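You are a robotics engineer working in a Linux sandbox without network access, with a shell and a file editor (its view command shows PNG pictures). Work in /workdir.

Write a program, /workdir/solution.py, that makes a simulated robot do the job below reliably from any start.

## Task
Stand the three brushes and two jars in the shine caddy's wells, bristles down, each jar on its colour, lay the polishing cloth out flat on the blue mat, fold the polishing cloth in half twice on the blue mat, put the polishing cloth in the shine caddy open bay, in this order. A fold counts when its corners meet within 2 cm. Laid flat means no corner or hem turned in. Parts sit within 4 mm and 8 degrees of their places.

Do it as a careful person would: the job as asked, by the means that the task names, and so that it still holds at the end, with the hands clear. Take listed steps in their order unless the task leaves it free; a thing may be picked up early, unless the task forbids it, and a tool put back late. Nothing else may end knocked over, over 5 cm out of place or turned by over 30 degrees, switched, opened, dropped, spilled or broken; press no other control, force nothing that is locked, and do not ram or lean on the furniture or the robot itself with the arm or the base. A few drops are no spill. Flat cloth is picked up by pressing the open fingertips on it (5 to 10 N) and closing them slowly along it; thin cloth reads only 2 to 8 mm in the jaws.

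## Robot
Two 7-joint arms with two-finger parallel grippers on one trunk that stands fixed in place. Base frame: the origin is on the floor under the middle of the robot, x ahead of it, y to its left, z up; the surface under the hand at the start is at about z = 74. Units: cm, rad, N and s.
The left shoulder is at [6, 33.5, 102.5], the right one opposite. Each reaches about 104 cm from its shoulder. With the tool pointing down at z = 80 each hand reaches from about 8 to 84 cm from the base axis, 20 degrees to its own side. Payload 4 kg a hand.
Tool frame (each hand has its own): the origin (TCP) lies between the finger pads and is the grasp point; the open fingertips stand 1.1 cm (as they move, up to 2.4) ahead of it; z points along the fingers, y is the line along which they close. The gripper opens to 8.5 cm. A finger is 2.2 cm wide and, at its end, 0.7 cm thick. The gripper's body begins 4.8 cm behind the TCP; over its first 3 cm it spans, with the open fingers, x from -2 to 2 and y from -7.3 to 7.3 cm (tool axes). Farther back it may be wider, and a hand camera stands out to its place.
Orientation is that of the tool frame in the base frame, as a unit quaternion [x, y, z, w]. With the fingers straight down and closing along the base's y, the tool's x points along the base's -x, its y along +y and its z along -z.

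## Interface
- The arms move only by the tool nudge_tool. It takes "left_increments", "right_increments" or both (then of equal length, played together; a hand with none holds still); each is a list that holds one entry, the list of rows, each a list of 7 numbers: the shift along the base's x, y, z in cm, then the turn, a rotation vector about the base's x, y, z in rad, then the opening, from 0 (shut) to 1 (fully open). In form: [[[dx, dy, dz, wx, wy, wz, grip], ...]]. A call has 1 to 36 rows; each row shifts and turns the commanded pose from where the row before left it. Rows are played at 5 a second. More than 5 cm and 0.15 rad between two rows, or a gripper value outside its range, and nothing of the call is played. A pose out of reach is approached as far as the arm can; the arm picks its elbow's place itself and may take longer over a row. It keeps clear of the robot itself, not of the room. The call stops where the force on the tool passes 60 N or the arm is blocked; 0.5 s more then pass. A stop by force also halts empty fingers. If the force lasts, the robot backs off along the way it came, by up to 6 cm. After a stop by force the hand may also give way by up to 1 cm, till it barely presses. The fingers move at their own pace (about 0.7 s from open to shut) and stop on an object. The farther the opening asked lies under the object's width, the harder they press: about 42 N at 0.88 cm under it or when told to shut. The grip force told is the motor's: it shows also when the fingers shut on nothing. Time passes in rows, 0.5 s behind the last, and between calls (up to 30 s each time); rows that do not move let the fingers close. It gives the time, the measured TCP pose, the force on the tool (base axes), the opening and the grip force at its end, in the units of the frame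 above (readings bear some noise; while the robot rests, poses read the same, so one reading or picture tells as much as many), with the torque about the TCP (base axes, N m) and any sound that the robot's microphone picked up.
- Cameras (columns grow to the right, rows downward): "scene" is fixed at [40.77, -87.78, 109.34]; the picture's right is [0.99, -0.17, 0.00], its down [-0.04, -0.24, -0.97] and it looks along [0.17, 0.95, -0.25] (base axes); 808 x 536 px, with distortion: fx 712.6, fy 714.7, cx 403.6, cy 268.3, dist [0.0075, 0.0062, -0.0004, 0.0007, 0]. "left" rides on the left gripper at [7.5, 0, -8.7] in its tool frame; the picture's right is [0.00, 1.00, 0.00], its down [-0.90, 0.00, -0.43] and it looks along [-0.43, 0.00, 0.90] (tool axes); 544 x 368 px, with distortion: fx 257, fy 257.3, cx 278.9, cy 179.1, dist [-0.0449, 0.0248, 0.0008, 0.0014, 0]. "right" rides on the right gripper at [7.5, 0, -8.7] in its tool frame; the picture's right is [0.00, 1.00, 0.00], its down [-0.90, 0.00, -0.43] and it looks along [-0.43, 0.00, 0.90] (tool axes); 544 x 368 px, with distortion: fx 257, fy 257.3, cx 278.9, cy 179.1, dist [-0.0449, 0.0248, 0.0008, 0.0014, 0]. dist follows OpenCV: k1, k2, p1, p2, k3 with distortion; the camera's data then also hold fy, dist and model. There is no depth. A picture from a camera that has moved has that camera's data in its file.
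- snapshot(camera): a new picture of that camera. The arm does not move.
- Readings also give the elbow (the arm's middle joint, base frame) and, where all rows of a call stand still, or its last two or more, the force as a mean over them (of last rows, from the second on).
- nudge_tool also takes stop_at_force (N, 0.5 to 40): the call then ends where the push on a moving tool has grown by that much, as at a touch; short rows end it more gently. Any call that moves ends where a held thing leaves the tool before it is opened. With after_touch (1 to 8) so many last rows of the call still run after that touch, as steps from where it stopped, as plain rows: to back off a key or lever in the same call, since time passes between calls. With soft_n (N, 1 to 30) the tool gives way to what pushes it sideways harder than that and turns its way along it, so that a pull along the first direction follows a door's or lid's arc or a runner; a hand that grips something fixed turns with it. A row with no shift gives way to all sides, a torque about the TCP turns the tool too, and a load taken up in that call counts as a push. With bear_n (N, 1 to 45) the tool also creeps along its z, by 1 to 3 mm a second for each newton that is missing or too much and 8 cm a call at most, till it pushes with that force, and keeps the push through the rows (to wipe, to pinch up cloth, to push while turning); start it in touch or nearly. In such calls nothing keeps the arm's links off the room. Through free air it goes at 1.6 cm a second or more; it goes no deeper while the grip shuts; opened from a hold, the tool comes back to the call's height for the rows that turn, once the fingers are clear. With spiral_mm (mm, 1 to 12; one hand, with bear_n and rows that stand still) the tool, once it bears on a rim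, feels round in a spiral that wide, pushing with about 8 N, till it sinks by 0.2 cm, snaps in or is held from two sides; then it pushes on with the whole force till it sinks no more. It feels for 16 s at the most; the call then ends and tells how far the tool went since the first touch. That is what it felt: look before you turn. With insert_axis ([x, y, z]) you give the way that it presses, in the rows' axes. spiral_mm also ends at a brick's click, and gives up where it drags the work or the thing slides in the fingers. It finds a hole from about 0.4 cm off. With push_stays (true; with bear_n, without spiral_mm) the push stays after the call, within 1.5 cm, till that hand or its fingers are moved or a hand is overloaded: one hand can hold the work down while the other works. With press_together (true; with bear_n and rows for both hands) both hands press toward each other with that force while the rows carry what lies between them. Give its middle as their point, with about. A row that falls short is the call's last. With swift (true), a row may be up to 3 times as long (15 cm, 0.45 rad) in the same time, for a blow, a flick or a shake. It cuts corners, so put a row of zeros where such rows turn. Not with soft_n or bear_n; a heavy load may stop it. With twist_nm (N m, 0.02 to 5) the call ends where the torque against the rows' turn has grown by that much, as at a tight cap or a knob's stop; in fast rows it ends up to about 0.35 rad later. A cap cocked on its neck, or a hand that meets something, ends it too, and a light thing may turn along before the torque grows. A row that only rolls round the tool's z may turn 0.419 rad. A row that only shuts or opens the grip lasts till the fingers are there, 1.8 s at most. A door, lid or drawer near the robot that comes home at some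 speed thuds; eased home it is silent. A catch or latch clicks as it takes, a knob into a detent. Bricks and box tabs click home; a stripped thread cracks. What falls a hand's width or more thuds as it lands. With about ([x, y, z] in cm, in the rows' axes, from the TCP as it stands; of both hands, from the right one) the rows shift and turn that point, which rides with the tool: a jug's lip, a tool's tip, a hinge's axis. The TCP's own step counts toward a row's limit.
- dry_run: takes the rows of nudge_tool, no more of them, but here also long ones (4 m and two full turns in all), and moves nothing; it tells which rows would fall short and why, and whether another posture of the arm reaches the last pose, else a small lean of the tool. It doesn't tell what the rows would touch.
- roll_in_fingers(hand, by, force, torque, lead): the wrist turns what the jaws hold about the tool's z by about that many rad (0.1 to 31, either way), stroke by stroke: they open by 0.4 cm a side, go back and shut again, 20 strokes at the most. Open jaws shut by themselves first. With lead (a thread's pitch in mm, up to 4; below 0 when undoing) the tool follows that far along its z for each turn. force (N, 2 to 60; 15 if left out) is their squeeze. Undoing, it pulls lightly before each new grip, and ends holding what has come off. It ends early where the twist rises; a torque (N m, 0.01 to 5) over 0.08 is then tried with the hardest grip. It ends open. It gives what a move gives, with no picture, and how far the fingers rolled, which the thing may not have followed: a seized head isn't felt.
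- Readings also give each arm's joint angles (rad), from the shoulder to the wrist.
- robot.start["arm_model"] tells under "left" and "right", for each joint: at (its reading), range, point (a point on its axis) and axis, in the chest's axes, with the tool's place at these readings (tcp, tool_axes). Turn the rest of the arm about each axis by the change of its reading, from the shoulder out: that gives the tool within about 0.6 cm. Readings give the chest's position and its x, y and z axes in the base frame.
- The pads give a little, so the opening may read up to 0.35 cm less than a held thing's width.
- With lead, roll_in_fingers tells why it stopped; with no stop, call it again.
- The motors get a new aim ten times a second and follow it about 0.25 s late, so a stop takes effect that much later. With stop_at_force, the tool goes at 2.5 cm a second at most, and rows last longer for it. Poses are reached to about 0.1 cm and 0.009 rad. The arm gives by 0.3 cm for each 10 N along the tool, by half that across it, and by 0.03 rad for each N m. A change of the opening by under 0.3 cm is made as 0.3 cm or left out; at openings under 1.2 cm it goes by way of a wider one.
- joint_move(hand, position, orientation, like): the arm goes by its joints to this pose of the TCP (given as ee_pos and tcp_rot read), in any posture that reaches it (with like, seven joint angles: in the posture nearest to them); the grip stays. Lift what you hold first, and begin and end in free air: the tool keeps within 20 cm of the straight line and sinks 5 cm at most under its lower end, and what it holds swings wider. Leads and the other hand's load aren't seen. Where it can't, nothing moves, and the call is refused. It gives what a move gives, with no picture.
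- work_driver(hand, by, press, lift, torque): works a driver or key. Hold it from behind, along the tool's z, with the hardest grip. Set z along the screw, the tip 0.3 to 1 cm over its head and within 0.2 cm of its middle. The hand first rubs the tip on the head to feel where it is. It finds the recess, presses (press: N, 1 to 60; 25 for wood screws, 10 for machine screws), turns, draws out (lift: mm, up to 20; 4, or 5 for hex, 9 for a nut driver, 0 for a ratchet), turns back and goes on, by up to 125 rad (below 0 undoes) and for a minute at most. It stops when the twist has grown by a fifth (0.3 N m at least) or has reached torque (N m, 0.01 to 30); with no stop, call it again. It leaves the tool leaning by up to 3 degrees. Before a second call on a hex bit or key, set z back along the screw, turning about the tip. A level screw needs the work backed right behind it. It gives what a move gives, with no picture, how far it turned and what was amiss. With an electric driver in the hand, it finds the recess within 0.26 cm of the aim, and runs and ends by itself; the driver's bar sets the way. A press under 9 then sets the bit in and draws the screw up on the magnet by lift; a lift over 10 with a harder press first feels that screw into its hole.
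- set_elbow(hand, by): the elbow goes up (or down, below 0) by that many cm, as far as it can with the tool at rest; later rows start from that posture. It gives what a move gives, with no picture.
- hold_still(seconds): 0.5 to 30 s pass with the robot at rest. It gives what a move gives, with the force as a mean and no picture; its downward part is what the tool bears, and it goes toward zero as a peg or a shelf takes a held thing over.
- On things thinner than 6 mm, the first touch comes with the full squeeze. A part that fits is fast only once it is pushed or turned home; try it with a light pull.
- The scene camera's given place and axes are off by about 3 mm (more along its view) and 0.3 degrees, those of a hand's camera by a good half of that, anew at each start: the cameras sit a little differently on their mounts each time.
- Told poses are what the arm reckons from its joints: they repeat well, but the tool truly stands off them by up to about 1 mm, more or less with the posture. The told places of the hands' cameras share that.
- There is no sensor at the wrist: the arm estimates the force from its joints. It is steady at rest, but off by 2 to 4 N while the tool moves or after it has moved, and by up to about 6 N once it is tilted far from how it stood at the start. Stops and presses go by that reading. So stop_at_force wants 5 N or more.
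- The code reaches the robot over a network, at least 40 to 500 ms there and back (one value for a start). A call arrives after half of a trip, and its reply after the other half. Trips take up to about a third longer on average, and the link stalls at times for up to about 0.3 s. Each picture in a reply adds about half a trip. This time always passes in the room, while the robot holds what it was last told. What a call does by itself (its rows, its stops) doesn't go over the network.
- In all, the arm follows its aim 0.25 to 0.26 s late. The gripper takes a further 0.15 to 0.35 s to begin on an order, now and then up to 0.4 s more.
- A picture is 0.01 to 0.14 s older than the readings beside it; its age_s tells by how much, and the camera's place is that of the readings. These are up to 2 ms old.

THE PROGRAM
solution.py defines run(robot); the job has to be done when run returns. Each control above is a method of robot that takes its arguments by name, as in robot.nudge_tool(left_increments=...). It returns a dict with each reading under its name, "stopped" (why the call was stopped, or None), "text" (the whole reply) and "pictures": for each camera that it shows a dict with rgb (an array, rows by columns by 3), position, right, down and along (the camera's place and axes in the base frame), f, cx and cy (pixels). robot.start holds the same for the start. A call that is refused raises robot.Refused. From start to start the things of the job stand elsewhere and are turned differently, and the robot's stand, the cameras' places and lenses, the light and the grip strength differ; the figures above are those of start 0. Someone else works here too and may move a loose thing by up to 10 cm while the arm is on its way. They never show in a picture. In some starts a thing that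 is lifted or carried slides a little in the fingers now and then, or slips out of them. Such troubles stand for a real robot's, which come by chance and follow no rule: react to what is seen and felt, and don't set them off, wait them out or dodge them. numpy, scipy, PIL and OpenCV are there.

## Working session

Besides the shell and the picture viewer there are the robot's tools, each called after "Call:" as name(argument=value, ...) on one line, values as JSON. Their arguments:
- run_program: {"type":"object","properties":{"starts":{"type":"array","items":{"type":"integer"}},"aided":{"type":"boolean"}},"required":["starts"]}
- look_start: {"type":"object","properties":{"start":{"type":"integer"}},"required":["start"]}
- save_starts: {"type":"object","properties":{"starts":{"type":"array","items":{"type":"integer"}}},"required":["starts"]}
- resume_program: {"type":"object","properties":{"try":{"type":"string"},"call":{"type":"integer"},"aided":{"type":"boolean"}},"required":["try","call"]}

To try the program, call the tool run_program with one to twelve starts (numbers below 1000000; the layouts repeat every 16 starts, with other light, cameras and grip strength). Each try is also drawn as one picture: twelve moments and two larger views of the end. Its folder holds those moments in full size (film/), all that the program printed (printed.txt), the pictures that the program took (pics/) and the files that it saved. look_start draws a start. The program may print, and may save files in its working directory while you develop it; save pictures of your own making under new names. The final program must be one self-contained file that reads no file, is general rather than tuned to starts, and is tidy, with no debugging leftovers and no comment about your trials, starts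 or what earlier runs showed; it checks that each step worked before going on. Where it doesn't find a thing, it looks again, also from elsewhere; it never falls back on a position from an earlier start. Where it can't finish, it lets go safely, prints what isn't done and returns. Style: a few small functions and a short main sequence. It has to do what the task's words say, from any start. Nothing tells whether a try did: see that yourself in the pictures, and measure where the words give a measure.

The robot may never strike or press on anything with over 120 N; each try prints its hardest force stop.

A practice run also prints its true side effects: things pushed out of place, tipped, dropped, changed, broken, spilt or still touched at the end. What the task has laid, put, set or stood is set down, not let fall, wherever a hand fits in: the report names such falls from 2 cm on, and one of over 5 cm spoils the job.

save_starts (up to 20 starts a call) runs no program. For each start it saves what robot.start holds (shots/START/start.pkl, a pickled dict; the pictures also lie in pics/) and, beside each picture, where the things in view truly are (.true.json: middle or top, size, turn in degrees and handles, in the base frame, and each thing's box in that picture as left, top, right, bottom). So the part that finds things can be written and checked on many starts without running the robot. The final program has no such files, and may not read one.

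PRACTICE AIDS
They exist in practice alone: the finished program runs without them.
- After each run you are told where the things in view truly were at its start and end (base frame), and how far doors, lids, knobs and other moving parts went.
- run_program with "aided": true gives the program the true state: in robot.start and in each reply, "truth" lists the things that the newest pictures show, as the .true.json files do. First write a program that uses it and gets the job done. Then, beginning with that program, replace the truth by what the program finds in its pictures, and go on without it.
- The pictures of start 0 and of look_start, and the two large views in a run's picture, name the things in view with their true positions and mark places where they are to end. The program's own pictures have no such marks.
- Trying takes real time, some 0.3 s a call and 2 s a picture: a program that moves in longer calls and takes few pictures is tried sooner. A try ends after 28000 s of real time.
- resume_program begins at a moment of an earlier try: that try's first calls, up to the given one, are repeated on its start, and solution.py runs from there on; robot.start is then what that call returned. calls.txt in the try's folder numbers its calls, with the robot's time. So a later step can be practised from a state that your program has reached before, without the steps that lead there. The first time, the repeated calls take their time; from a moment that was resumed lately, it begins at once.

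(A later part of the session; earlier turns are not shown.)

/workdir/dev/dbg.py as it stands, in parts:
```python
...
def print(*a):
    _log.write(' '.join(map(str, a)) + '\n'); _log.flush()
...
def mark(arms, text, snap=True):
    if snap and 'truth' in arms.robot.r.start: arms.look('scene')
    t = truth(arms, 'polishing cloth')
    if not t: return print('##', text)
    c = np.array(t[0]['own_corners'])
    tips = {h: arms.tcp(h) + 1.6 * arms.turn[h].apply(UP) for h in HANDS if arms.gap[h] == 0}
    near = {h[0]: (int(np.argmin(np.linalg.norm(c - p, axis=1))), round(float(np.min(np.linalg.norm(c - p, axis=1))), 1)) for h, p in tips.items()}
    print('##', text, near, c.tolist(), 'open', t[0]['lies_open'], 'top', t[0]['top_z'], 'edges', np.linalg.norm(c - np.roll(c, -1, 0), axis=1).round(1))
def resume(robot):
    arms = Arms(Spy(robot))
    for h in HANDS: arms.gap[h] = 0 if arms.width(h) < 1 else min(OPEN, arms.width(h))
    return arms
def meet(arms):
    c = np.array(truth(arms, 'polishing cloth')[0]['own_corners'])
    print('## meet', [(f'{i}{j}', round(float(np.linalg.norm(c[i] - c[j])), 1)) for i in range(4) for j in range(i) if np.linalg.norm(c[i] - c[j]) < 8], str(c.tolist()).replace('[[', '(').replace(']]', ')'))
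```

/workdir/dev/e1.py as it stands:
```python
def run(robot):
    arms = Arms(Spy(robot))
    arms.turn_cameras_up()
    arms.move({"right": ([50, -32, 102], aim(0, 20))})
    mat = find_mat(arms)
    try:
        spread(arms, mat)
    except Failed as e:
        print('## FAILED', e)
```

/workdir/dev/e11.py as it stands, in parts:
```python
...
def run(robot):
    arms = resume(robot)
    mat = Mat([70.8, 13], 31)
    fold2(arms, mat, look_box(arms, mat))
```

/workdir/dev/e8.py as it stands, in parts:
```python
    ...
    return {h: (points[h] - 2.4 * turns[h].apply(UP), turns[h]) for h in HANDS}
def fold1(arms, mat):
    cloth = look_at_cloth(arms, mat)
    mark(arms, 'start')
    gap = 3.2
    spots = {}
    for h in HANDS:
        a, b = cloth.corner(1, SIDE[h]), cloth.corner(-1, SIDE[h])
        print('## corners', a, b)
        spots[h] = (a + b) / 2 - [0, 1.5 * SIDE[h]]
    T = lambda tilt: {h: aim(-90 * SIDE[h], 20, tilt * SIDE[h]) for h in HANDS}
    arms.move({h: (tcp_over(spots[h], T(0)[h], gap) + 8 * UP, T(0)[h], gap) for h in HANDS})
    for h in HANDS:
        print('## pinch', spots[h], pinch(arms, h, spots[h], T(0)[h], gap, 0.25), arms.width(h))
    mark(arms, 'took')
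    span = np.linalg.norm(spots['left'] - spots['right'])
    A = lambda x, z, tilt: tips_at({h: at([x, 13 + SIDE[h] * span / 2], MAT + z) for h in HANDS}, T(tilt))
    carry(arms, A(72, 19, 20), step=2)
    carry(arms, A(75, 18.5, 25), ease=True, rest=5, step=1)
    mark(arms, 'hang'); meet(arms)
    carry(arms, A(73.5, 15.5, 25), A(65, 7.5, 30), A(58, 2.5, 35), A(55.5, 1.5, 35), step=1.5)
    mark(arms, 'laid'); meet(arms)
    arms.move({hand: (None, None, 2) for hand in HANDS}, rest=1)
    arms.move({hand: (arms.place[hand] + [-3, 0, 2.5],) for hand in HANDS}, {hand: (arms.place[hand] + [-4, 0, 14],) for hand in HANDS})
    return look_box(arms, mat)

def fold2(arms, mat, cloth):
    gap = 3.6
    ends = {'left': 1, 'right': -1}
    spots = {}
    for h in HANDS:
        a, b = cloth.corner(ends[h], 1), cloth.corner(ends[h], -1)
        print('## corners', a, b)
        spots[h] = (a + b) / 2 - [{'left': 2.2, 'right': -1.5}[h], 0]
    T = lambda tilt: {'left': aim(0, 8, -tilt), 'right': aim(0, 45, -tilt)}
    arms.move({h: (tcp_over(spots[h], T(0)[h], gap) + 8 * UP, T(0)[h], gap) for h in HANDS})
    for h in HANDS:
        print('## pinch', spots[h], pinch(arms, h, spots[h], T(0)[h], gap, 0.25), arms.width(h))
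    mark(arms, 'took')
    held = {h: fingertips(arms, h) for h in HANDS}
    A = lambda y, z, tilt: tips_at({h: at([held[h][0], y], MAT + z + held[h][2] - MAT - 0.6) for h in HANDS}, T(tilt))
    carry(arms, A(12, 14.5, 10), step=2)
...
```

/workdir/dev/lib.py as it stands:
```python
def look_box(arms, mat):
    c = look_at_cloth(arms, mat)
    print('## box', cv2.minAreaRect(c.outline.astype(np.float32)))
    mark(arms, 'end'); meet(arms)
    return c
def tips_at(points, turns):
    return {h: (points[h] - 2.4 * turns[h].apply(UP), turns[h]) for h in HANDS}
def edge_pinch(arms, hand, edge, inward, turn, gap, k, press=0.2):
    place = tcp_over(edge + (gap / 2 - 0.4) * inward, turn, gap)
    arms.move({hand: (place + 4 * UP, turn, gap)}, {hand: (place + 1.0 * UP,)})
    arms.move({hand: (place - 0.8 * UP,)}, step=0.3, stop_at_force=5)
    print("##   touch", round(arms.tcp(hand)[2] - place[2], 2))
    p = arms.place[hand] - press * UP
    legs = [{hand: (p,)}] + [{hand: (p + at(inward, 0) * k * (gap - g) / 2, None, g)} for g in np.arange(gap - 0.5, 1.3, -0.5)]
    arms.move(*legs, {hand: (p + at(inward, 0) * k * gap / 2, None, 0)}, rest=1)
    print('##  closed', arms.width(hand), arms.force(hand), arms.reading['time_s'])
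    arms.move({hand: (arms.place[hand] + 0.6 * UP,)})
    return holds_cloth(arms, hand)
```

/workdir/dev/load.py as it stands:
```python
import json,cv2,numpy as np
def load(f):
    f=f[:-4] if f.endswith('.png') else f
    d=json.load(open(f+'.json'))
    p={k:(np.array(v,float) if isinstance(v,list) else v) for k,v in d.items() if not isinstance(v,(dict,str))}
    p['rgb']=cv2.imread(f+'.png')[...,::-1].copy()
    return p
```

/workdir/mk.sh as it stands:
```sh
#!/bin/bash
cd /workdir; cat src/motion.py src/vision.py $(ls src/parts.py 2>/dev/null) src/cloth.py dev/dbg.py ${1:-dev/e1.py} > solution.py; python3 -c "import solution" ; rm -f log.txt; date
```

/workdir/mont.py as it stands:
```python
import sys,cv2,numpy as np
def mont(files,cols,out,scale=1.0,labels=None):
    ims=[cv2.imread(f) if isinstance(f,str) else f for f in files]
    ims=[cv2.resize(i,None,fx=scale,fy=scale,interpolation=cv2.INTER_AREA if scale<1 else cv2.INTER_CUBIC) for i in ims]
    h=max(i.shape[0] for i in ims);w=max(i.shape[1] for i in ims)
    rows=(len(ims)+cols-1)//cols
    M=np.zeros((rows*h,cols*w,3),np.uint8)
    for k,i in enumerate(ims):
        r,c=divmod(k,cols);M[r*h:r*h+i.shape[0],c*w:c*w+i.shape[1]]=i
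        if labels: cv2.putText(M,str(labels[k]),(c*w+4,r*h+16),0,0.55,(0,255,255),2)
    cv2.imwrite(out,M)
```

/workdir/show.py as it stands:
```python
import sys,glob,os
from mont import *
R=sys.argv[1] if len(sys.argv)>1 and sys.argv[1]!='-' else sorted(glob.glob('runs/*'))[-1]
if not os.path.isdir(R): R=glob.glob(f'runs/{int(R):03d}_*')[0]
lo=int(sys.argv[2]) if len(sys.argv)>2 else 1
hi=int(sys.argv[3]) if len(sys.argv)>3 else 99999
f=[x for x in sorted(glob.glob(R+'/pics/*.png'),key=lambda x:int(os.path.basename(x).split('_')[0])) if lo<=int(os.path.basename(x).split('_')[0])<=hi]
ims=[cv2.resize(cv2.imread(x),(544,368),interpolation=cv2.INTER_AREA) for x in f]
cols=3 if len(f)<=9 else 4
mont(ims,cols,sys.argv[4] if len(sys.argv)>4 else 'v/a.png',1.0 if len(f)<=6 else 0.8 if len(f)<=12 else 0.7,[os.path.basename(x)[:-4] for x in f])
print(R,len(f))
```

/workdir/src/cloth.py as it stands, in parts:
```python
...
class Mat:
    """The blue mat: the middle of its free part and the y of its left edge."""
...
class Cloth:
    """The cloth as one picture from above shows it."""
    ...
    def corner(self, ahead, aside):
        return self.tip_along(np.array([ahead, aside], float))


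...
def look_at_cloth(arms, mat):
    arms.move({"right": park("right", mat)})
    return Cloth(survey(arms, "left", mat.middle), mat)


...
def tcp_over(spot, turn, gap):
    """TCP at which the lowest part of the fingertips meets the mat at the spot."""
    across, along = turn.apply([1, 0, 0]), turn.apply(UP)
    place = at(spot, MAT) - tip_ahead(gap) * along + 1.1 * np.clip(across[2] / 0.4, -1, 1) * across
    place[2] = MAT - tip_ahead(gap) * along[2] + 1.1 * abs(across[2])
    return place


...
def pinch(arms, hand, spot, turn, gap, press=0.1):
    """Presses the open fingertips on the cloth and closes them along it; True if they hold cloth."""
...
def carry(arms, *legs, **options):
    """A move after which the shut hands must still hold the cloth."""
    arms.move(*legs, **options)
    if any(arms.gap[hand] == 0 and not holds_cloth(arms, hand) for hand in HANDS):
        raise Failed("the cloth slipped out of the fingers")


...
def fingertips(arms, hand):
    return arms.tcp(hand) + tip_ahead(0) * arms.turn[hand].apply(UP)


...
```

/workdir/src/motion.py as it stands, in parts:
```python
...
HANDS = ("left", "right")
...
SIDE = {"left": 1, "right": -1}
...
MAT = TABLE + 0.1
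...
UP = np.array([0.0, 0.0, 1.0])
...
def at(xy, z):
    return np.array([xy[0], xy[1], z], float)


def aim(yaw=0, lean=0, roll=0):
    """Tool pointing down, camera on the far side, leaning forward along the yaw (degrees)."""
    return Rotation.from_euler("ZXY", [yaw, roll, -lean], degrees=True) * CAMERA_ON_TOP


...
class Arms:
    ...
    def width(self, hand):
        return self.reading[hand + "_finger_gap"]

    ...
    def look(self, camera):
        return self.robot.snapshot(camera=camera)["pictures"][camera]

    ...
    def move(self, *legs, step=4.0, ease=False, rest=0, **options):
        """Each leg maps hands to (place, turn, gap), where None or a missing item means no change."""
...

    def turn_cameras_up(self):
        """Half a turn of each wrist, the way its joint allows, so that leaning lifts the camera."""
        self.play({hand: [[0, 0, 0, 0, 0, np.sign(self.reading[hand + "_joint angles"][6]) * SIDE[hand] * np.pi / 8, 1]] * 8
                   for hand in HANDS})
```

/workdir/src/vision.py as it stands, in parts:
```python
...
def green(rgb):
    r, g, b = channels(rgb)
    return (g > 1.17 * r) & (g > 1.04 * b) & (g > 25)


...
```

Call:
resume_program(try="020_start4", call=104, aided=true)

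```text
start 4: the program ran to its end; ended at 272 s after 28 calls; force stops 0; side effects: none; picture: runs/023_start4/film.png
truly, at the start (base frame, cm): black cream jar middle [65.2, -13.6, 76.9], turned 0.0 degrees; brown cream jar middle [57.4, -13.6, 76.9], turned 0.0 degrees; dauber brush middle [71.8, -13.3, 78.7], turned -90.0 degrees; dauber brush middle [71.8, -21.3, 78.7], turned -90.0 degrees; shine brush middle [61.2, -21.3, 76.8], turned 0.0 degrees; polishing cloth middle [77.2, 4.6, 76.1], its own corners [[70.2, 12.6, 77.3], [68.8, 5.5, 74.2], [83.0, 1.4, 74.2], [86.7, 10.8, 76.1]], 25% lying open; blue mat top [70.8, 13.0, 74.1], turned -90.0 degrees; shine caddy open bay top [64.3, -17.3, 74.8], turned 0.0 degrees; thumb nut middle [55.8, -31.2, 74.7], turned -90.0 degrees; spacer middle [55.8, -36.8, 75.7], turned -90.0 degrees; thumb nut middle [62.0, -31.2, 74.7], turned -90.0 degrees; spacer middle [62.0, -36.8, 75.7], turned -90.0 degrees; thumb nut middle [68.2, -31.2, 74.7], turned -90.0 degrees; spacer middle [68.2, -36.8, 75.7], turned -90.0 degrees; sole brush middle [56.3, -46.5, 76.0], turned -88.0 degrees; sole brush middle [62.5, -46.5, 76.0], turned -91.0 degrees
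truly, at the end (base frame, cm): black cream jar middle [65.2, -13.6, 76.9], turned 0.0 degrees; brown cream jar middle [57.5, -13.7, 76.9], turned 0.0 degrees; dauber brush middle [71.8, -13.3, 78.7], turned -90.0 degrees; dauber brush middle [71.8, -21.3, 78.7], turned -90.0 degrees; shine brush middle [61.2, -21.3, 76.8], turned 0.0 degrees; polishing cloth middle [62.6, 12.6, 75.1], its own corners [[69.2, 4.4, 74.5], [70.3, 9.6, 74.8], [71.0, 9.0, 74.2], [70.9, 9.1, 74.4]], 26% lying open; blue mat top [70.8, 13.0, 74.1], turned -90.0 degrees; shine caddy open bay top [64.3, -17.3, 74.8], turned 0.0 degrees; thumb nut middle [55.8, -31.2, 74.7], turned -90.0 degrees; thumb nut middle [62.0, -31.2, 74.7], turned -90.0 degrees; spacer middle [55.8, -36.8, 75.7], turned -90.0 degrees; spacer middle [62.0, -36.8, 75.7], turned -90.0 degrees; thumb nut middle [68.2, -31.2, 74.7], turned -90.0 degrees; shine caddy middle [71.0, -17.3, 75.4], turned 0.0 degrees; spacer middle [68.2, -36.8, 75.7], turned -90.0 degrees; navy cream jar middle [57.3, 36.3, 76.1], turned -90.0 degrees
truly, parts that move: brown carton back bottom flap turns from 90 (shut) to 0 (open) degrees: 0 at the start, 0 to 0 on the way, 0 at the end; brown carton back wall turns from 90 (shut) to 0 (open) degrees: 178 at the start, 178 to 178 on the way, 178 at the end; brown carton back top flap turns from 90 (shut) to 0 (open) degrees: 0 at the start, 0 to 0 on the way, 0 at the end; brown carton right wall turns from 90 (shut) to 0 (open) degrees: 2 at the start, 2 to 2 on the way, 2 at the end; brown carton right top flap turns from 90 (shut) to 0 (open) degrees: -0 at the start, -0 to -0 on the way, -0 at the end
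```

```bash
cd /workdir; R=$(ls -d runs/* | tail -1); grep -v snap $R/log.txt | sed -E 's/ f=\[[^]]*\]//g' | cut -c1-250; python3 show.py
```

```text
[1] t=212.6/1 r p=[49.9, -16.96, 101.97] a=[30, 30, 0] gap=8.48 e=[9, -17, 141] q=[1.5, 0.4, 1.6, 2.0, -0.9, 0.9, 1.1]
[2] t=215.4/3 l p=[58.45, 16.93, 110.07] a=[-18, 30, 0] gap=8.53 e=[23, 1, 125] q=[1.1, 1.0, 2.1, 1.6, -1.4, 1.7, 1.0]
## box ((62.45000076293945, 12.949999809265137), (26.5, 16.70000457763672), 90.0)
## end {} [[70.2, 0.5, 74.6], [70.3, 1.1, 74.7], [69.6, 24.6, 76.6], [70.2, 25.1, 75.7]] open 0.48 top 76.6 edges [ 0.6 23.6  1.2 24.6]
## meet [('10', 0.6), ('32', 1.2)] (70.2, 0.5, 74.6], [70.3, 1.1, 74.7], [69.6, 24.6, 76.6], [70.2, 25.1, 75.7)
## mids {1: array([70.25, 12.95]), -1: array([54.35, 12.95])} [70.7  12.95]
[5] t=219.9/7 l p=[70.69, 12.93, 84.16] a=[-90, 0, -3] gap=3.25 e=[41, 11, 111] q=[0.6, 1.3, 1.5, 0.6, -1.4, 1.8, 1.6]
## elbow left [40.99, 11.4, 111.3] [0.579, 1.344, 1.494, 0.63, -1.375, 1.759, 1.623]
[6] t=223.1/9
   !! ['left hand out of reach, approached as far as the arm can: row 1']
## elbow left [41.69, 18.9, 119.7] [0.393, 1.143, 0.394, 0.609, -0.374, 1.478, 1.4] time_s: 223.1 | left_ee_pos: [70.72, 12.93, 84.19] | left_tcp_rot: [0.708, -0.706, -0.016, 0.019] | left_ft_force: [1.6, 0.1, -1.0] | left_moment: [0.0, 0.25, -0.01] 
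## elbow right [8.91, -16.87, 141.3] [1.464, 0.382, 1.588, 2.009, -0.915, 0.867, 1.089]
[7] t=225.1/10
   !! ['right hand out of reach, approached as far as the arm can: row 1']
## elbow right [9.1, -25.69, 143.81] [1.292, 0.175, 1.199, 2.007, -0.6, 0.66, 0.796] time_s: 225.1 | left_ee_pos: [70.71, 12.94, 84.19] | left_tcp_rot: [0.708, -0.706, -0.016, 0.019] | left_ft_force: [1.5, -0.1, -0.6] | left_moment: [0.01, 0.18, 0.0]
[8] t=226.4/10 l p=[69.61, 12.9, 77.3] a=[-90, 0, -3] gap=3.25 e=[42, 18, 118] q=[0.4, 1.2, 0.4, 0.8, -0.4, 1.3, 1.4]
[9] t=228.3/13 STOP l p=[69.66, 12.9, 76.57] a=[-90, 0, -3] gap=3.25 e=[42, 18, 118] q=[0.4, 1.2, 0.4, 0.8, -0.4, 1.3, 1.4]
##   touch 0.26
[10] t=230.8/20 l p=[68.12, 12.93, 76.71] a=[-90, 0, -3] gap=0.36 e=[41, 17, 120] q=[0.4, 1.1, 0.4, 0.9, -0.4, 1.2, 1.4]
##  closed 0.36 [1.7 0.6 4.8] 230.8
[11] t=231.9/22 l p=[68.06, 12.96, 76.88] a=[-90, 0, -3] gap=0.36 e=[41, 17, 120] q=[0.4, 1.1, 0.4, 0.9, -0.4, 1.2, 1.4]
## far True 0.36
## elbow left [41.02, 17.49, 119.99] [0.431, 1.136, 0.36, 0.874, -0.361, 1.23, 1.44]
## elbow right [9.09, -25.6, 143.79] [1.292, 0.176, 1.199, 2.007, -0.6, 0.661, 0.794]
[12] t=235.3/30 r p=[50.9, 12.98, 82.52] a=[0, 45, 0] gap=3.2 e=[-1, 7, 112] q=[1.8, 1.3, 1.4, 1.6, -1.1, 0.6, -0.3]
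[13] t=237.3/35 r p=[54.79, 13.02, 77.49] a=[0, 45, 0] gap=3.2 e=[3, 9, 109] q=[1.7, 1.4, 1.3, 1.6, -1.2, 0.5, -0.3]
[14] t=239.2/39 STOP r p=[54.83, 13.05, 76.67] a=[0, 45, 0] gap=3.2 e=[3, 9, 108] q=[1.7, 1.4, 1.3, 1.6, -1.2, 0.5, -0.3]
   touch 0.23
[15] t=245.3/54 r p=[54.96, 12.98, 76.74] a=[0, 45, 0] gap=0.47 e=[3, 9, 108] q=[1.7, 1.4, 1.3, 1.6, -1.2, 0.5, -0.3]
[16] t=246.9/59 r p=[54.89, 12.97, 77.03] a=[0, 45, 0] gap=0.16 e=[3, 9, 108] q=[1.7, 1.4, 1.3, 1.6, -1.2, 0.5, -0.3]
## near True 0.16
## took {'l': (1, 11.2), 'r': (1, 17.6)} [[70.1, 1.2, 74.2], [69.6, 1.9, 74.5], [69.8, 24.0, 76.3], [70.3, 23.9, 75.4]] open 0.45 top 76.4 edges [ 0.9 22.2  1.  22.7]
[18] t=249.7/68 l p=[67.9, 12.07, 90.74] a=[-90, 0, 0] gap=0.36 e=[38, 18, 126] q=[0.4, 1.0, 0.4, 0.8, -0.3, 1.4, 1.4] r p=[54.93, 11.97, 90.94] a=[0, 45, 0] gap=0.16 e=[2, 7, 116] q=[1.7, 1.2, 1.5, 1.6, -1.0, 0.7, -0.2]
[19] t=254.5/80 l p=[67.91, 2.36, 90.75] a=[-90, 8, 0] gap=0.36 e=[38, 16, 124] q=[0.5, 1.0, 0.3, 0.6, -0.4, 1.5, 1.3] r p=[54.95, 2.12, 90.91] a=[0, 45, -5] gap=0.16 e=[3, 5, 121] q=[1.7, 1.1, 1.4, 1.8, -1.1, 0.5, 0.0]
## hang {'l': (1, 7.6), 'r': (1, 16.1)} [[69.4, -0.2, 75.7], [70.2, 0.2, 82.2], [70.9, 6.7, 80.1], [70.9, 5.8, 80.2]] open 0.16 top 90.0 edges [6.6 6.9 0.9 7.6]
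## meet [('10', 6.6), ('21', 6.9), ('30', 7.6), ('31', 6.0), ('32', 0.9)] (69.4, -0.2, 75.7], [70.2, 0.2, 82.2], [70.9, 6.7, 80.1], [70.9, 5.8, 80.2)
[21] t=259.3/95 l p=[67.85, 19.2, 76.98] a=[-90, 48, 0] gap=0.36 e=[44, 41, 118] q=[-0.2, 1.2, -0.1, 1.1, -0.8, 1.2, 2.2] r p=[54.93, 18.27, 77.71] a=[0, 45, -30] gap=0.16 e=[9, 9, 99] q=[1.5, 1.6, 1.6, 0.8, -0.7, 1.2, -0.7]
## laid {'l': (1, 8.5), 'r': (1, 16.3)} [[69.2, 4.4, 74.6], [70.2, 9.9, 74.6], [71.0, 9.1, 74.2], [70.9, 9.3, 74.4]] open 0.25 top 78.4 edges [5.6 1.2 0.3 5.2]
## meet [('10', 5.6), ('20', 5.0), ('21', 1.2), ('30', 5.2), ('31', 0.9), ('32', 0.3)] (69.2, 4.4, 74.6], [70.2, 9.9, 74.6], [71.0, 9.1, 74.2], [70.9, 9.3, 74.4)
[23] t=261.4/102 l p=[67.94, 19.3, 76.95] a=[-90, 48, 0] gap=1.95 e=[44, 41, 118] q=[-0.2, 1.2, -0.1, 1.1, -0.8, 1.2, 2.2] r p=[54.92, 18.28, 77.73] a=[0, 45, -30] gap=2.0 e=[9, 9, 99] q=[1.5, 1.6, 1.6, 0.8, -0.7, 1.2, -0.7]
[24] t=263.0/104 l p=[67.85, 21.34, 90.95] a=[-90, 48, 0] gap=1.95 e=[40, 41, 126] q=[-0.2, 1.0, -0.1, 1.1, -0.8, 1.4, 2.0] r p=[54.92, 20.26, 91.76] a=[0, 45, -30] gap=1.95 e=[12, 8, 108] q=[1.5, 1.4, 1.6, 0.6, -0.7, 1.4, -0.6]
[25] t=267.5/107 r p=[49.99, -17.0, 102.02] a=[30, 30, 0] gap=8.53 e=[10, -29, 144] q=[1.0, 0.1, 0.8, 2.0, -0.5, 0.6, 0.7]
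[26] t=270.6/109 l p=[58.38, 16.92, 110.02] a=[-18, 30, 0] gap=8.53 e=[13, 25, 143] q=[0.9, 0.2, 0.8, 1.6, -0.3, 0.9, 0.3]
## box ((62.66223907470703, 11.458195686340332), (16.794925689697266, 14.517912864685059), 1.7899055480957031)
## end {} [[69.2, 4.4, 74.5], [70.3, 9.6, 74.8], [71.0, 9.0, 74.2], [70.9, 9.1, 74.4]] open 0.26 top 78.5 edges [5.3 1.1 0.2 5. ]
## meet [('10', 5.3), ('20', 4.9), ('21', 1.1), ('30', 5.0), ('31', 0.9), ('32', 0.2)] (69.2, 4.4, 74.5], [70.3, 9.6, 74.8], [71.0, 9.0, 74.2], [70.9, 9.1, 74.4)
runs/023_start4 7
```

```bash
cd /workdir; cat > crop.py <<'E'
import sys,glob,os,cv2,numpy as np
sys.path[:0]=['.','dev']
exec(open('src/motion.py').read()+open('src/vision.py').read())
from load import *; from mont import *
R=sorted(glob.glob('runs/*'))[-1] if len(sys.argv)<2 or sys.argv[1]=='-' else glob.glob('runs/'+sys.argv[1]+'*')[0]
fs=[x for x in sorted(glob.glob(R+'/pics/*.png'),key=lambda x:int(os.path.basename(x).split('_')[0])) if '000_' not in x]
if len(sys.argv)>2: fs=eval('fs['+sys.argv[2]+']')
ims=[]
for f in fs:
    p=load(f); m=green(p['rgb']).astype(np.uint8); m=cv2.morphologyEx(m,cv2.MORPH_OPEN,np.ones((5,5),np.uint8))
    n,lab,st,c=cv2.connectedComponentsWithStats(m)
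    if n<2: continue
    x,y,w,h,_=st[1+np.argmax(st[1:,4])]; s=int(max(w,h)*1.25)+30
    ims.append(cv2.resize(cv2.getRectSubPix(p['rgb'],(s,s),(x+w/2,y+h/2))[...,::-1],(360,360),interpolation=cv2.INTER_CUBIC))
mont(ims,min(4,len(ims)),'v/a.png',1.0,[os.path.basename(x)[:-4] for x in fs])
E
python3 crop.py - 2:6
```

```text
(no output)
```

View /workdir/v/a.png

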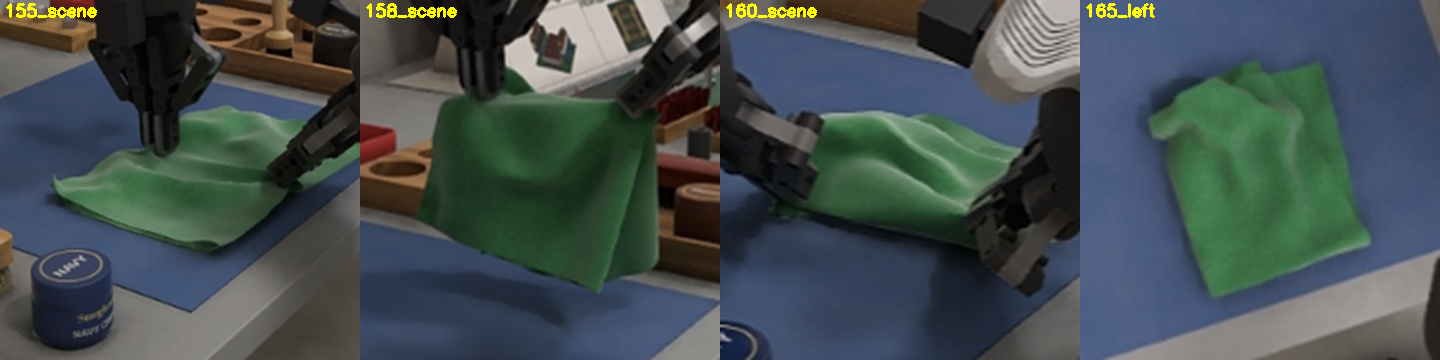

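```bash
cd /workdir; python3 - <<'E'
s=open('src/motion.py').read()
s=s.replace('''    def turn_cameras_up(self):''','''    def raise_elbows(self, hands=HANDS):
        for hand in hands:
            self.reading = self.robot.set_elbow(hand=hand, by=30)

    def turn_cameras_up(self):''')
open('src/motion.py','w').write(s)
s=open('dev/lib.py').read()
s+='''
def fold1(arms, mat):
    arms.raise_elbows()
    cloth = look_at_cloth(arms, mat)
    gap = 3.2
    spots = {}
    for h in HANDS:
        a, b = cloth.corner(1, SIDE[h]), cloth.corner(-1, SIDE[h])
        spots[h] = (a + b) / 2 - [0.4, 1.5 * SIDE[h]]
    T = lambda tilt: {h: aim(-90 * SIDE[h], 25, tilt * SIDE[h]) for h in HANDS}
    arms.move({h: (tcp_over(spots[h], T(0)[h], gap) + 8 * UP, T(0)[h], gap) for h in HANDS})
    arms.raise_elbows()
    for h in HANDS:
        print('## pinch', spots[h], pinch(arms, h, spots[h], T(0)[h], gap, 0.25), arms.width(h))
    mark(arms, 'took')
    span = np.linalg.norm(fingertips(arms, 'left') - fingertips(arms, 'right'))
    A = lambda x, z, tilt: tips_at({h: at([x, 12 + SIDE[h] * span / 2], MAT + z) for h in HANDS}, T(tilt))
    carry(arms, A(66, 18, 0), step=2)
    carry(arms, A(52.5, 18, -10), ease=True, rest=5, step=1.5)
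    mark(arms, 'hang'); meet(arms)
    carry(arms, A(53.5, 15.3, -10), A(61.5, 8, -15), A(68, 3.2, -5), A(70.3, 1.8, -2), step=1.5)
    mark(arms, 'laid'); meet(arms)
    arms.move({hand: (None, None, 2.5) for hand in HANDS}, rest=1)
    arms.move({hand: (arms.place[hand] + [0, 0, 4],) for hand in HANDS}, {hand: (arms.place[hand] + [-4, 8 * SIDE[hand], 16], aim(-60 * SIDE[hand], 25)) for hand in HANDS})
    return look_box(arms, mat)
def fold2(arms, mat, cloth):
    gap = 3.2
    mids = {e: (cloth.corner(e, 1) + cloth.corner(e, -1)) / 2 for e in (1, -1)}
    T = lambda tilt: {'right': aim(0, 25, tilt), 'left': aim(0, 47, tilt)}
    arms.move({'left': (tcp_over(mids[-1], T(0)['left'], gap) + [-3, 0, 7], T(0)['left'], gap)})
    arms.raise_elbows(['left'])
    near = Cloth(arms.look('left'), mat)
    o = near.rims[np.abs(np.abs(near.rims[:, 1] - mids[-1][1]) - 1.5) < 0.5]
    o = o[np.abs(o[:, 0] - mids[-1][0]) < 2]
    print('## mids', mids, 'hem', np.percentile(o[:, 0], [0, 50, 100]))
    spot = np.array([np.median(o[:, 0]) + 0.4, mids[-1][1]])
    print('## near', pinch(arms, 'left', spot, T(0)['left'], gap, 0.25), arms.width('left'))
    mark(arms, 'took near')
    spot = mids[1] - [1.6, 0]
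    arms.move({'right': (tcp_over(spot, T(0)['right'], gap) + [0, -12, 10], T(0)['right'], gap)}, {'right': (tcp_over(spot, T(0)['right'], gap) + [0, 0, 5],)})
    print('## far', pinch(arms, 'right', spot, T(0)['right'], gap, 0.25), arms.width('right'))
    mark(arms, 'took')
    held = {h: fingertips(arms, h) for h in HANDS}
    A = lambda y, z, tilt: tips_at({h: at([held[h][0], y], z + held[h][2] - 0.6) for h in HANDS}, T(tilt))
    carry(arms, A(12, 14, 15), step=2)
    carry(arms, A(15, 14, 18), ease=True, rest=5, step=1.5)
    mark(arms, 'hang'); meet(arms)
    carry(arms, A(14, 11.5, 20), A(7.5, 5.5, 22), A(2.5, 2.3, 22), A(0, 1.3, 22), step=1.5)
    mark(arms, 'laid'); meet(arms)
    arms.move({hand: (None, None, 2) for hand in HANDS}, rest=1)
    arms.move({hand: (arms.place[hand] + [0, -1, 3],) for hand in HANDS}, {hand: (arms.place[hand] + [0, 0, 14],) for hand in HANDS})
    return look_box(arms, mat)
def run(robot):
    arms = resume(robot)
    mat = Mat([70.8, 13], 31)
    fold2(arms, mat, fold1(arms, mat))
'''
open('dev/e12.py','w').write(s)
E
./mk.sh dev/e12.py
cat > r.sh <<'E'
#!/bin/bash
cd /workdir; R=$(ls -d runs/* | tail -1); echo $R; grep -v '^\[.*snap' $R/log.txt | grep -e '^##' -e '!!' ${2:+-e "$2"} | grep -v "as far as the arm can: row 1'" | sed -E 's/^## meet (\[[^]]*\]).*/   meet \1/; s/ top [0-9.]+//; s/, approached as far as the arm can//' | tr -d "'" | cut -c1-200 | tail -${1:-30}
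E
```

```text
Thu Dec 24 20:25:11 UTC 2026
```

Call:
resume_program(try="011_start4", call=83, aided=true)

```text
start 4: the program ran to its end; ended at 267 s after 53 calls; force stops 0; side effects: none; picture: runs/024_start4/film.png
truly, at the start (base frame, cm): black cream jar middle [65.2, -13.6, 76.9], turned 0.0 degrees; brown cream jar middle [57.4, -13.6, 76.9], turned 0.0 degrees; dauber brush middle [71.8, -13.3, 78.7], turned -90.0 degrees; dauber brush middle [71.8, -21.3, 78.7], turned -90.0 degrees; shine brush middle [61.2, -21.3, 76.8], turned 0.0 degrees; polishing cloth middle [77.2, 4.6, 76.1], its own corners [[70.2, 12.6, 77.3], [68.8, 5.5, 74.2], [83.0, 1.4, 74.2], [86.7, 10.8, 76.1]], 25% lying open; blue mat top [70.8, 13.0, 74.1], turned -90.0 degrees; shine caddy open bay top [64.3, -17.3, 74.8], turned 0.0 degrees; thumb nut middle [55.8, -31.2, 74.7], turned -90.0 degrees; spacer middle [55.8, -36.8, 75.7], turned -90.0 degrees; thumb nut middle [62.0, -31.2, 74.7], turned -90.0 degrees; spacer middle [62.0, -36.8, 75.7], turned -90.0 degrees; thumb nut middle [68.2, -31.2, 74.7], turned -90.0 degrees; spacer middle [68.2, -36.8, 75.7], turned -90.0 degrees; sole brush middle [56.3, -46.5, 76.0], turned -88.0 degrees; sole brush middle [62.5, -46.5, 76.0], turned -91.0 degrees
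truly, at the end (base frame, cm): black cream jar middle [65.2, -13.6, 76.9], turned 0.0 degrees; brown cream jar middle [57.5, -13.7, 76.9], turned 0.0 degrees; dauber brush middle [71.8, -13.3, 78.7], turned -90.0 degrees; dauber brush middle [71.8, -21.3, 78.7], turned -90.0 degrees; shine brush middle [61.2, -21.3, 76.8], turned 0.0 degrees; polishing cloth middle [65.2, 6.8, 74.9], its own corners [[55.7, 11.3, 74.2], [64.7, 7.9, 74.4], [65.2, 18.3, 74.2], [55.6, 11.0, 74.4]], 33% lying open; blue mat top [70.8, 13.0, 74.1], turned -90.0 degrees; shine caddy open bay top [64.3, -17.3, 74.8], turned 0.0 degrees; thumb nut middle [55.8, -31.2, 74.7], turned -90.0 degrees; thumb nut middle [62.0, -31.2, 74.7], turned -90.0 degrees; spacer middle [55.8, -36.8, 75.7], turned -90.0 degrees; spacer middle [62.0, -36.8, 75.7], turned -90.0 degrees; thumb nut middle [68.2, -31.2, 74.7], turned -90.0 degrees; shine caddy middle [71.0, -17.3, 75.4], turned 0.0 degrees; spacer middle [68.2, -36.8, 75.7], turned -90.0 degrees; thumb nut middle [74.4, -31.2, 74.7], turned -90.0 degrees
truly, parts that move: brown carton right wall turns from 90 (shut) to 0 (open) degrees: 2 at the start, 2 to 2 on the way, 2 at the end; brown carton right top flap turns from 90 (shut) to 0 (open) degrees: -0 at the start, -0 to -0 on the way, -0 at the end; brown carton back bottom flap turns from 90 (shut) to 0 (open) degrees: 0 at the start, 0 to 0 on the way, 0 at the end; brown carton back wall turns from 90 (shut) to 0 (open) degrees: 178 at the start, 178 to 178 on the way, 178 at the end
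```

```bash
cd /workdir; ./r.sh 40; python3 crop.py - 2:
```

```text
runs/024_start4
## pinch [69.75 23.25] True 0.23
## pinch [69.    1.85] True 0.21
## took {l: (2, 14.7), r: (1, 14.6)} [[54.3, 0.4, 74.7], [83.3, 0.2, 74.2], [84.4, 24.5, 75.4], [55.1, 25.7, 74.2]] open 0.9 edges [29.  24.4 29.3 25.3]
## hang {l: (2, 16.1), r: (1, 15.6)} [[50.3, -0.6, 76.9], [51.5, 0.2, 77.4], [53.4, 24.4, 76.9], [52.5, 24.1, 76.8]] open 0.08 edges [ 1.5 24.3  1.  24.8]
   meet [(10, 1.5), (32, 1.0)]
## laid {l: (2, 14.9), r: (1, 14.7)} [[55.3, -0.6, 74.9], [55.8, 0.0, 74.8], [55.9, 24.8, 74.2], [55.4, 24.5, 74.5]] open 0.48 edges [ 0.8 24.8  0.7 25.1]
   meet [(10, 0.8), (32, 0.7)]
## box ((63.63587951660156, 11.808199882507324), (26.123455047607422, 16.740846633911133), 89.49962615966797)
## end {} [[55.3, -0.6, 74.9], [55.8, 0.0, 74.8], [55.9, 24.8, 74.2], [55.4, 24.5, 74.4]] open 0.51 edges [ 0.8 24.8  0.6 25.1]
   meet [(10, 0.8), (32, 0.6)]
## mids {1: array([71.7, 11.8]), -1: array([55.45, 11.75])} hem [55.3 55.3 55.3]
## near True 0.23
## took near {l: (0, 11.0)} [[54.2, 0.9, 74.9], [55.6, 0.2, 74.7], [55.6, 24.4, 74.2], [54.6, 23.0, 74.2]] open 0.49 edges [ 1.6 24.2  1.7 22.1]
## far True 0.36
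## took {l: (0, 11.0), r: (1, 18.5)} [[55.0, 0.8, 75.1], [56.4, 0.2, 74.7], [56.4, 24.6, 74.2], [55.5, 23.1, 74.2]] open 0.47 edges [ 1.6 24.4  1.7 22.3]
## hang {l: (3, 12.3), r: (1, 16.8)} [[55.3, 13.4, 76.7], [64.4, 8.2, 74.8], [63.0, 17.9, 74.2], [55.6, 15.3, 77.2]] open 0.14 edges [10.7  9.8  8.4  2. ]
   meet [(30, 2.0)]
## laid {l: (3, 11.4), r: (1, 10.3)} [[55.7, 11.3, 74.2], [64.7, 7.9, 74.4], [65.2, 18.2, 74.2], [55.6, 11.0, 74.4]] open 0.32 edges [ 9.6 10.3 12.   0.4]
   meet [(30, 0.4)]
## box ((64.90436553955078, 8.152732849121094), (19.931867599487305, 19.300697326660156), 88.3634262084961)
## end {} [[55.7, 11.3, 74.2], [64.7, 7.9, 74.4], [65.2, 18.3, 74.2], [55.6, 11.0, 74.4]] open 0.33 edges [ 9.6 10.4 12.1  0.4]
   meet [(30, 0.4)]
```

View /workdir/v/a.png

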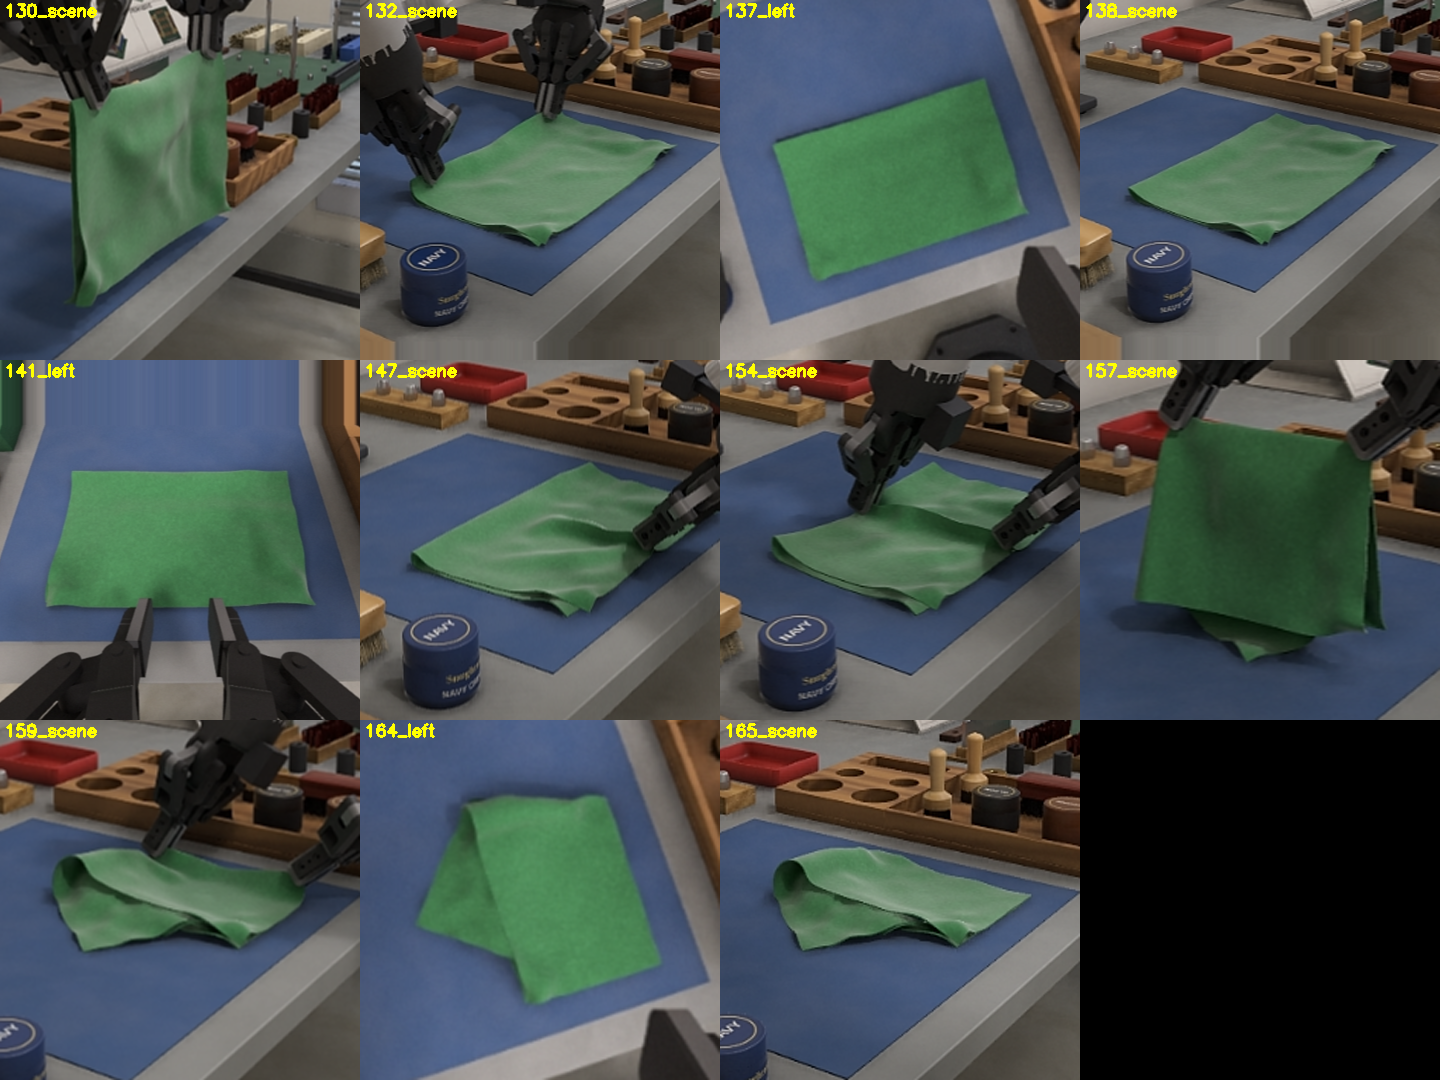

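```bash
cd /workdir; python3 - <<'E'
s=open('dev/e12.py').read()
s=s.replace("""    spot = np.array([np.median(o[:, 0]) + 0.4, mids[-1][1]])
""","""    hem = np.array([np.median(o[:, 0]), mids[-1][1]])
    place = tcp_over(hem + [0.7, 0], T(0)['left'], gap)
    arms.move({'left': (place + UP,)})
    arms.move({'left': (place - 0.8 * UP,)}, step=0.3, stop_at_force=5)
    p = arms.place['left'] - 0.15 * UP
    arms.move({'left': (p,)}, {'left': (p + [1.8, 0, 0],)}, step=0.45, rest=1)
    mark(arms, 'brushed')
    arms.move({'left': (p + [1.8, 0, 1.2],)}, {'left': (p + [-3, 0, 6],)})
    arms.look('left')
    mark(arms, 'lifted')
    spot = hem + [1.1, 0]
""")
s=s.replace("fold2(arms, mat, fold1(arms, mat))","fold2(arms, mat, look_box(arms, mat))")
open('dev/e13.py','w').write(s)
E
./mk.sh dev/e13.py; grep -n 'snap left' runs/024*/log.txt
```

```text
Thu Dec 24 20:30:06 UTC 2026
7:[5] snap left
40:[27] snap left
48:[31] snap left
80:[52] snap left
```

Call:
resume_program(try="024_start4", call=109, aided=true)

```text
start 4: the program ran to its end; ended at 267 s after 36 calls; force stops 1, the hardest at 60 N; side effects: none; picture: runs/025_start4/film.png
truly, at the start (base frame, cm): black cream jar middle [65.2, -13.6, 76.9], turned 0.0 degrees; brown cream jar middle [57.4, -13.6, 76.9], turned 0.0 degrees; dauber brush middle [71.8, -13.3, 78.7], turned -90.0 degrees; dauber brush middle [71.8, -21.3, 78.7], turned -90.0 degrees; shine brush middle [61.2, -21.3, 76.8], turned 0.0 degrees; polishing cloth middle [77.2, 4.6, 76.1], its own corners [[70.2, 12.6, 77.3], [68.8, 5.5, 74.2], [83.0, 1.4, 74.2], [86.7, 10.8, 76.1]], 25% lying open; blue mat top [70.8, 13.0, 74.1], turned -90.0 degrees; shine caddy open bay top [64.3, -17.3, 74.8], turned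 0.0 degrees; thumb nut middle [55.8, -31.2, 74.7], turned -90.0 degrees; spacer middle [55.8, -36.8, 75.7], turned -90.0 degrees; thumb nut middle [62.0, -31.2, 74.7], turned -90.0 degrees; spacer middle [62.0, -36.8, 75.7], turned -90.0 degrees; thumb nut middle [68.2, -31.2, 74.7], turned -90.0 degrees; spacer middle [68.2, -36.8, 75.7], turned -90.0 degrees; sole brush middle [56.3, -46.5, 76.0], turned -88.0 degrees; sole brush middle [62.5, -46.5, 76.0], turned -91.0 degrees
truly, at the end (base frame, cm): black cream jar middle [65.2, -13.6, 76.9], turned 0.0 degrees; brown cream jar middle [57.5, -13.7, 76.9], turned 0.0 degrees; dauber brush middle [71.8, -13.3, 78.7], turned -90.0 degrees; dauber brush middle [71.8, -21.3, 78.7], turned -90.0 degrees; shine brush middle [61.2, -21.3, 76.8], turned 0.0 degrees; polishing cloth middle [65.7, 7.1, 75.1], its own corners [[55.9, 11.0, 74.2], [66.7, 5.8, 74.2], [65.2, 19.0, 74.2], [55.6, 10.7, 74.2]], 35% lying open; blue mat top [70.8, 13.0, 74.1], turned -90.0 degrees; shine caddy open bay top [64.3, -17.3, 74.8], turned 0.0 degrees; thumb nut middle [55.8, -31.2, 74.7], turned -90.0 degrees; thumb nut middle [62.0, -31.2, 74.7], turned -90.0 degrees; shine caddy middle [71.0, -17.3, 75.4], turned 0.0 degrees; spacer middle [55.8, -36.8, 75.7], turned -90.0 degrees; thumb nut middle [68.2, -31.2, 74.7], turned -90.0 degrees; spacer middle [62.0, -36.8, 75.7], turned -90.0 degrees; spacer middle [68.2, -36.8, 75.7], turned -90.0 degrees; thumb nut middle [74.4, -31.2, 74.7], turned -90.0 degrees
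truly, parts that move: brown carton right wall turns from 90 (shut) to 0 (open) degrees: 2 at the start, 2 to 2 on the way, 2 at the end; brown carton right top flap turns from 90 (shut) to 0 (open) degrees: -0 at the start, -0 to -0 on the way, -0 at the end; brown carton right bottom flap turns from 90 (shut) to 0 (open) degrees: -0 at the start, -0 to -0 on the way, -0 at the end; brown carton back bottom flap turns from 90 (shut) to 0 (open) degrees: 0 at the start, 0 to 0 on the way, 0 at the end; brown carton back wall turns from 90 (shut) to 0 (open) degrees: 178 at the start, 178 to 178 on the way, 178 at the end
```

```bash
cd /workdir; ./r.sh 40; python3 crop.py - 3:11
```

```text
runs/025_start4
## box ((63.594139099121094, 11.754575729370117), (26.230642318725586, 16.720083236694336), 89.69361114501953)
## end {} [[55.3, -0.6, 74.9], [55.8, 0.0, 74.8], [55.9, 24.8, 74.2], [55.4, 24.5, 74.4]] open 0.51 edges [ 0.8 24.8  0.6 25.1]
   meet [(10, 0.8), (32, 0.6)]
## mids {1: array([71.75, 11.75]), -1: array([55.35, 11.85])} hem [55.3 55.3 55.3]
## brushed {} [[55.3, -0.3, 74.8], [55.9, 0.2, 74.8], [56.0, 24.5, 74.2], [55.6, 24.0, 74.4]] open 0.49 edges [ 0.8 24.3  0.7 24.3]
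## lifted {} [[55.4, -0.5, 74.9], [55.9, 0.2, 74.8], [56.0, 24.6, 74.2], [55.5, 24.2, 74.6]] open 0.5 edges [ 0.9 24.4  0.8 24.7]
## near True 0.21
## took near {l: (3, 11.2)} [[54.8, 0.8, 75.0], [55.8, 0.2, 74.7], [55.9, 24.5, 74.2], [55.1, 22.8, 74.3]] open 0.49 edges [ 1.2 24.3  1.9 22. ]
## far True 0.21
## took {l: (3, 11.3), r: (1, 18.4)} [[55.9, 0.5, 75.1], [56.7, 0.0, 74.8], [56.7, 24.7, 74.2], [55.8, 23.0, 74.3]] open 0.46 edges [ 1.  24.7  1.9 22.5]
## hang {l: (3, 12.2), r: (1, 16.9)} [[55.7, 14.2, 76.6], [66.3, 6.7, 74.9], [63.8, 19.2, 74.2], [56.3, 15.7, 77.2]] open 0.17 edges [13.1 12.8  8.8  1.7]
   meet [(30, 1.7)]
## laid {l: (3, 11.2), r: (1, 7.7)} [[55.9, 11.0, 74.2], [66.7, 5.8, 74.2], [65.2, 18.7, 74.2], [55.7, 10.7, 74.3]] open 0.32 edges [12.  13.  12.4  0.4]
   meet [(30, 0.4)]
   !! [stops so far: 1, the hardest at 60 N, stopped in row 7 (left hand): the force on the tool passed its limit at 60 N (the readings are from after the stop) (han]
   !! [stops so far: 1, the hardest at 60 N]
## box ((65.59121704101562, 8.5164213180542), (20.53652572631836, 20.586502075195312), 1.5911363363265991)
## end {} [[55.9, 11.0, 74.2], [66.7, 5.8, 74.2], [65.2, 19.0, 74.2], [55.6, 10.7, 74.2]] open 0.35 edges [12.  13.3 12.7  0.4]
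   meet [(30, 0.4)]
```

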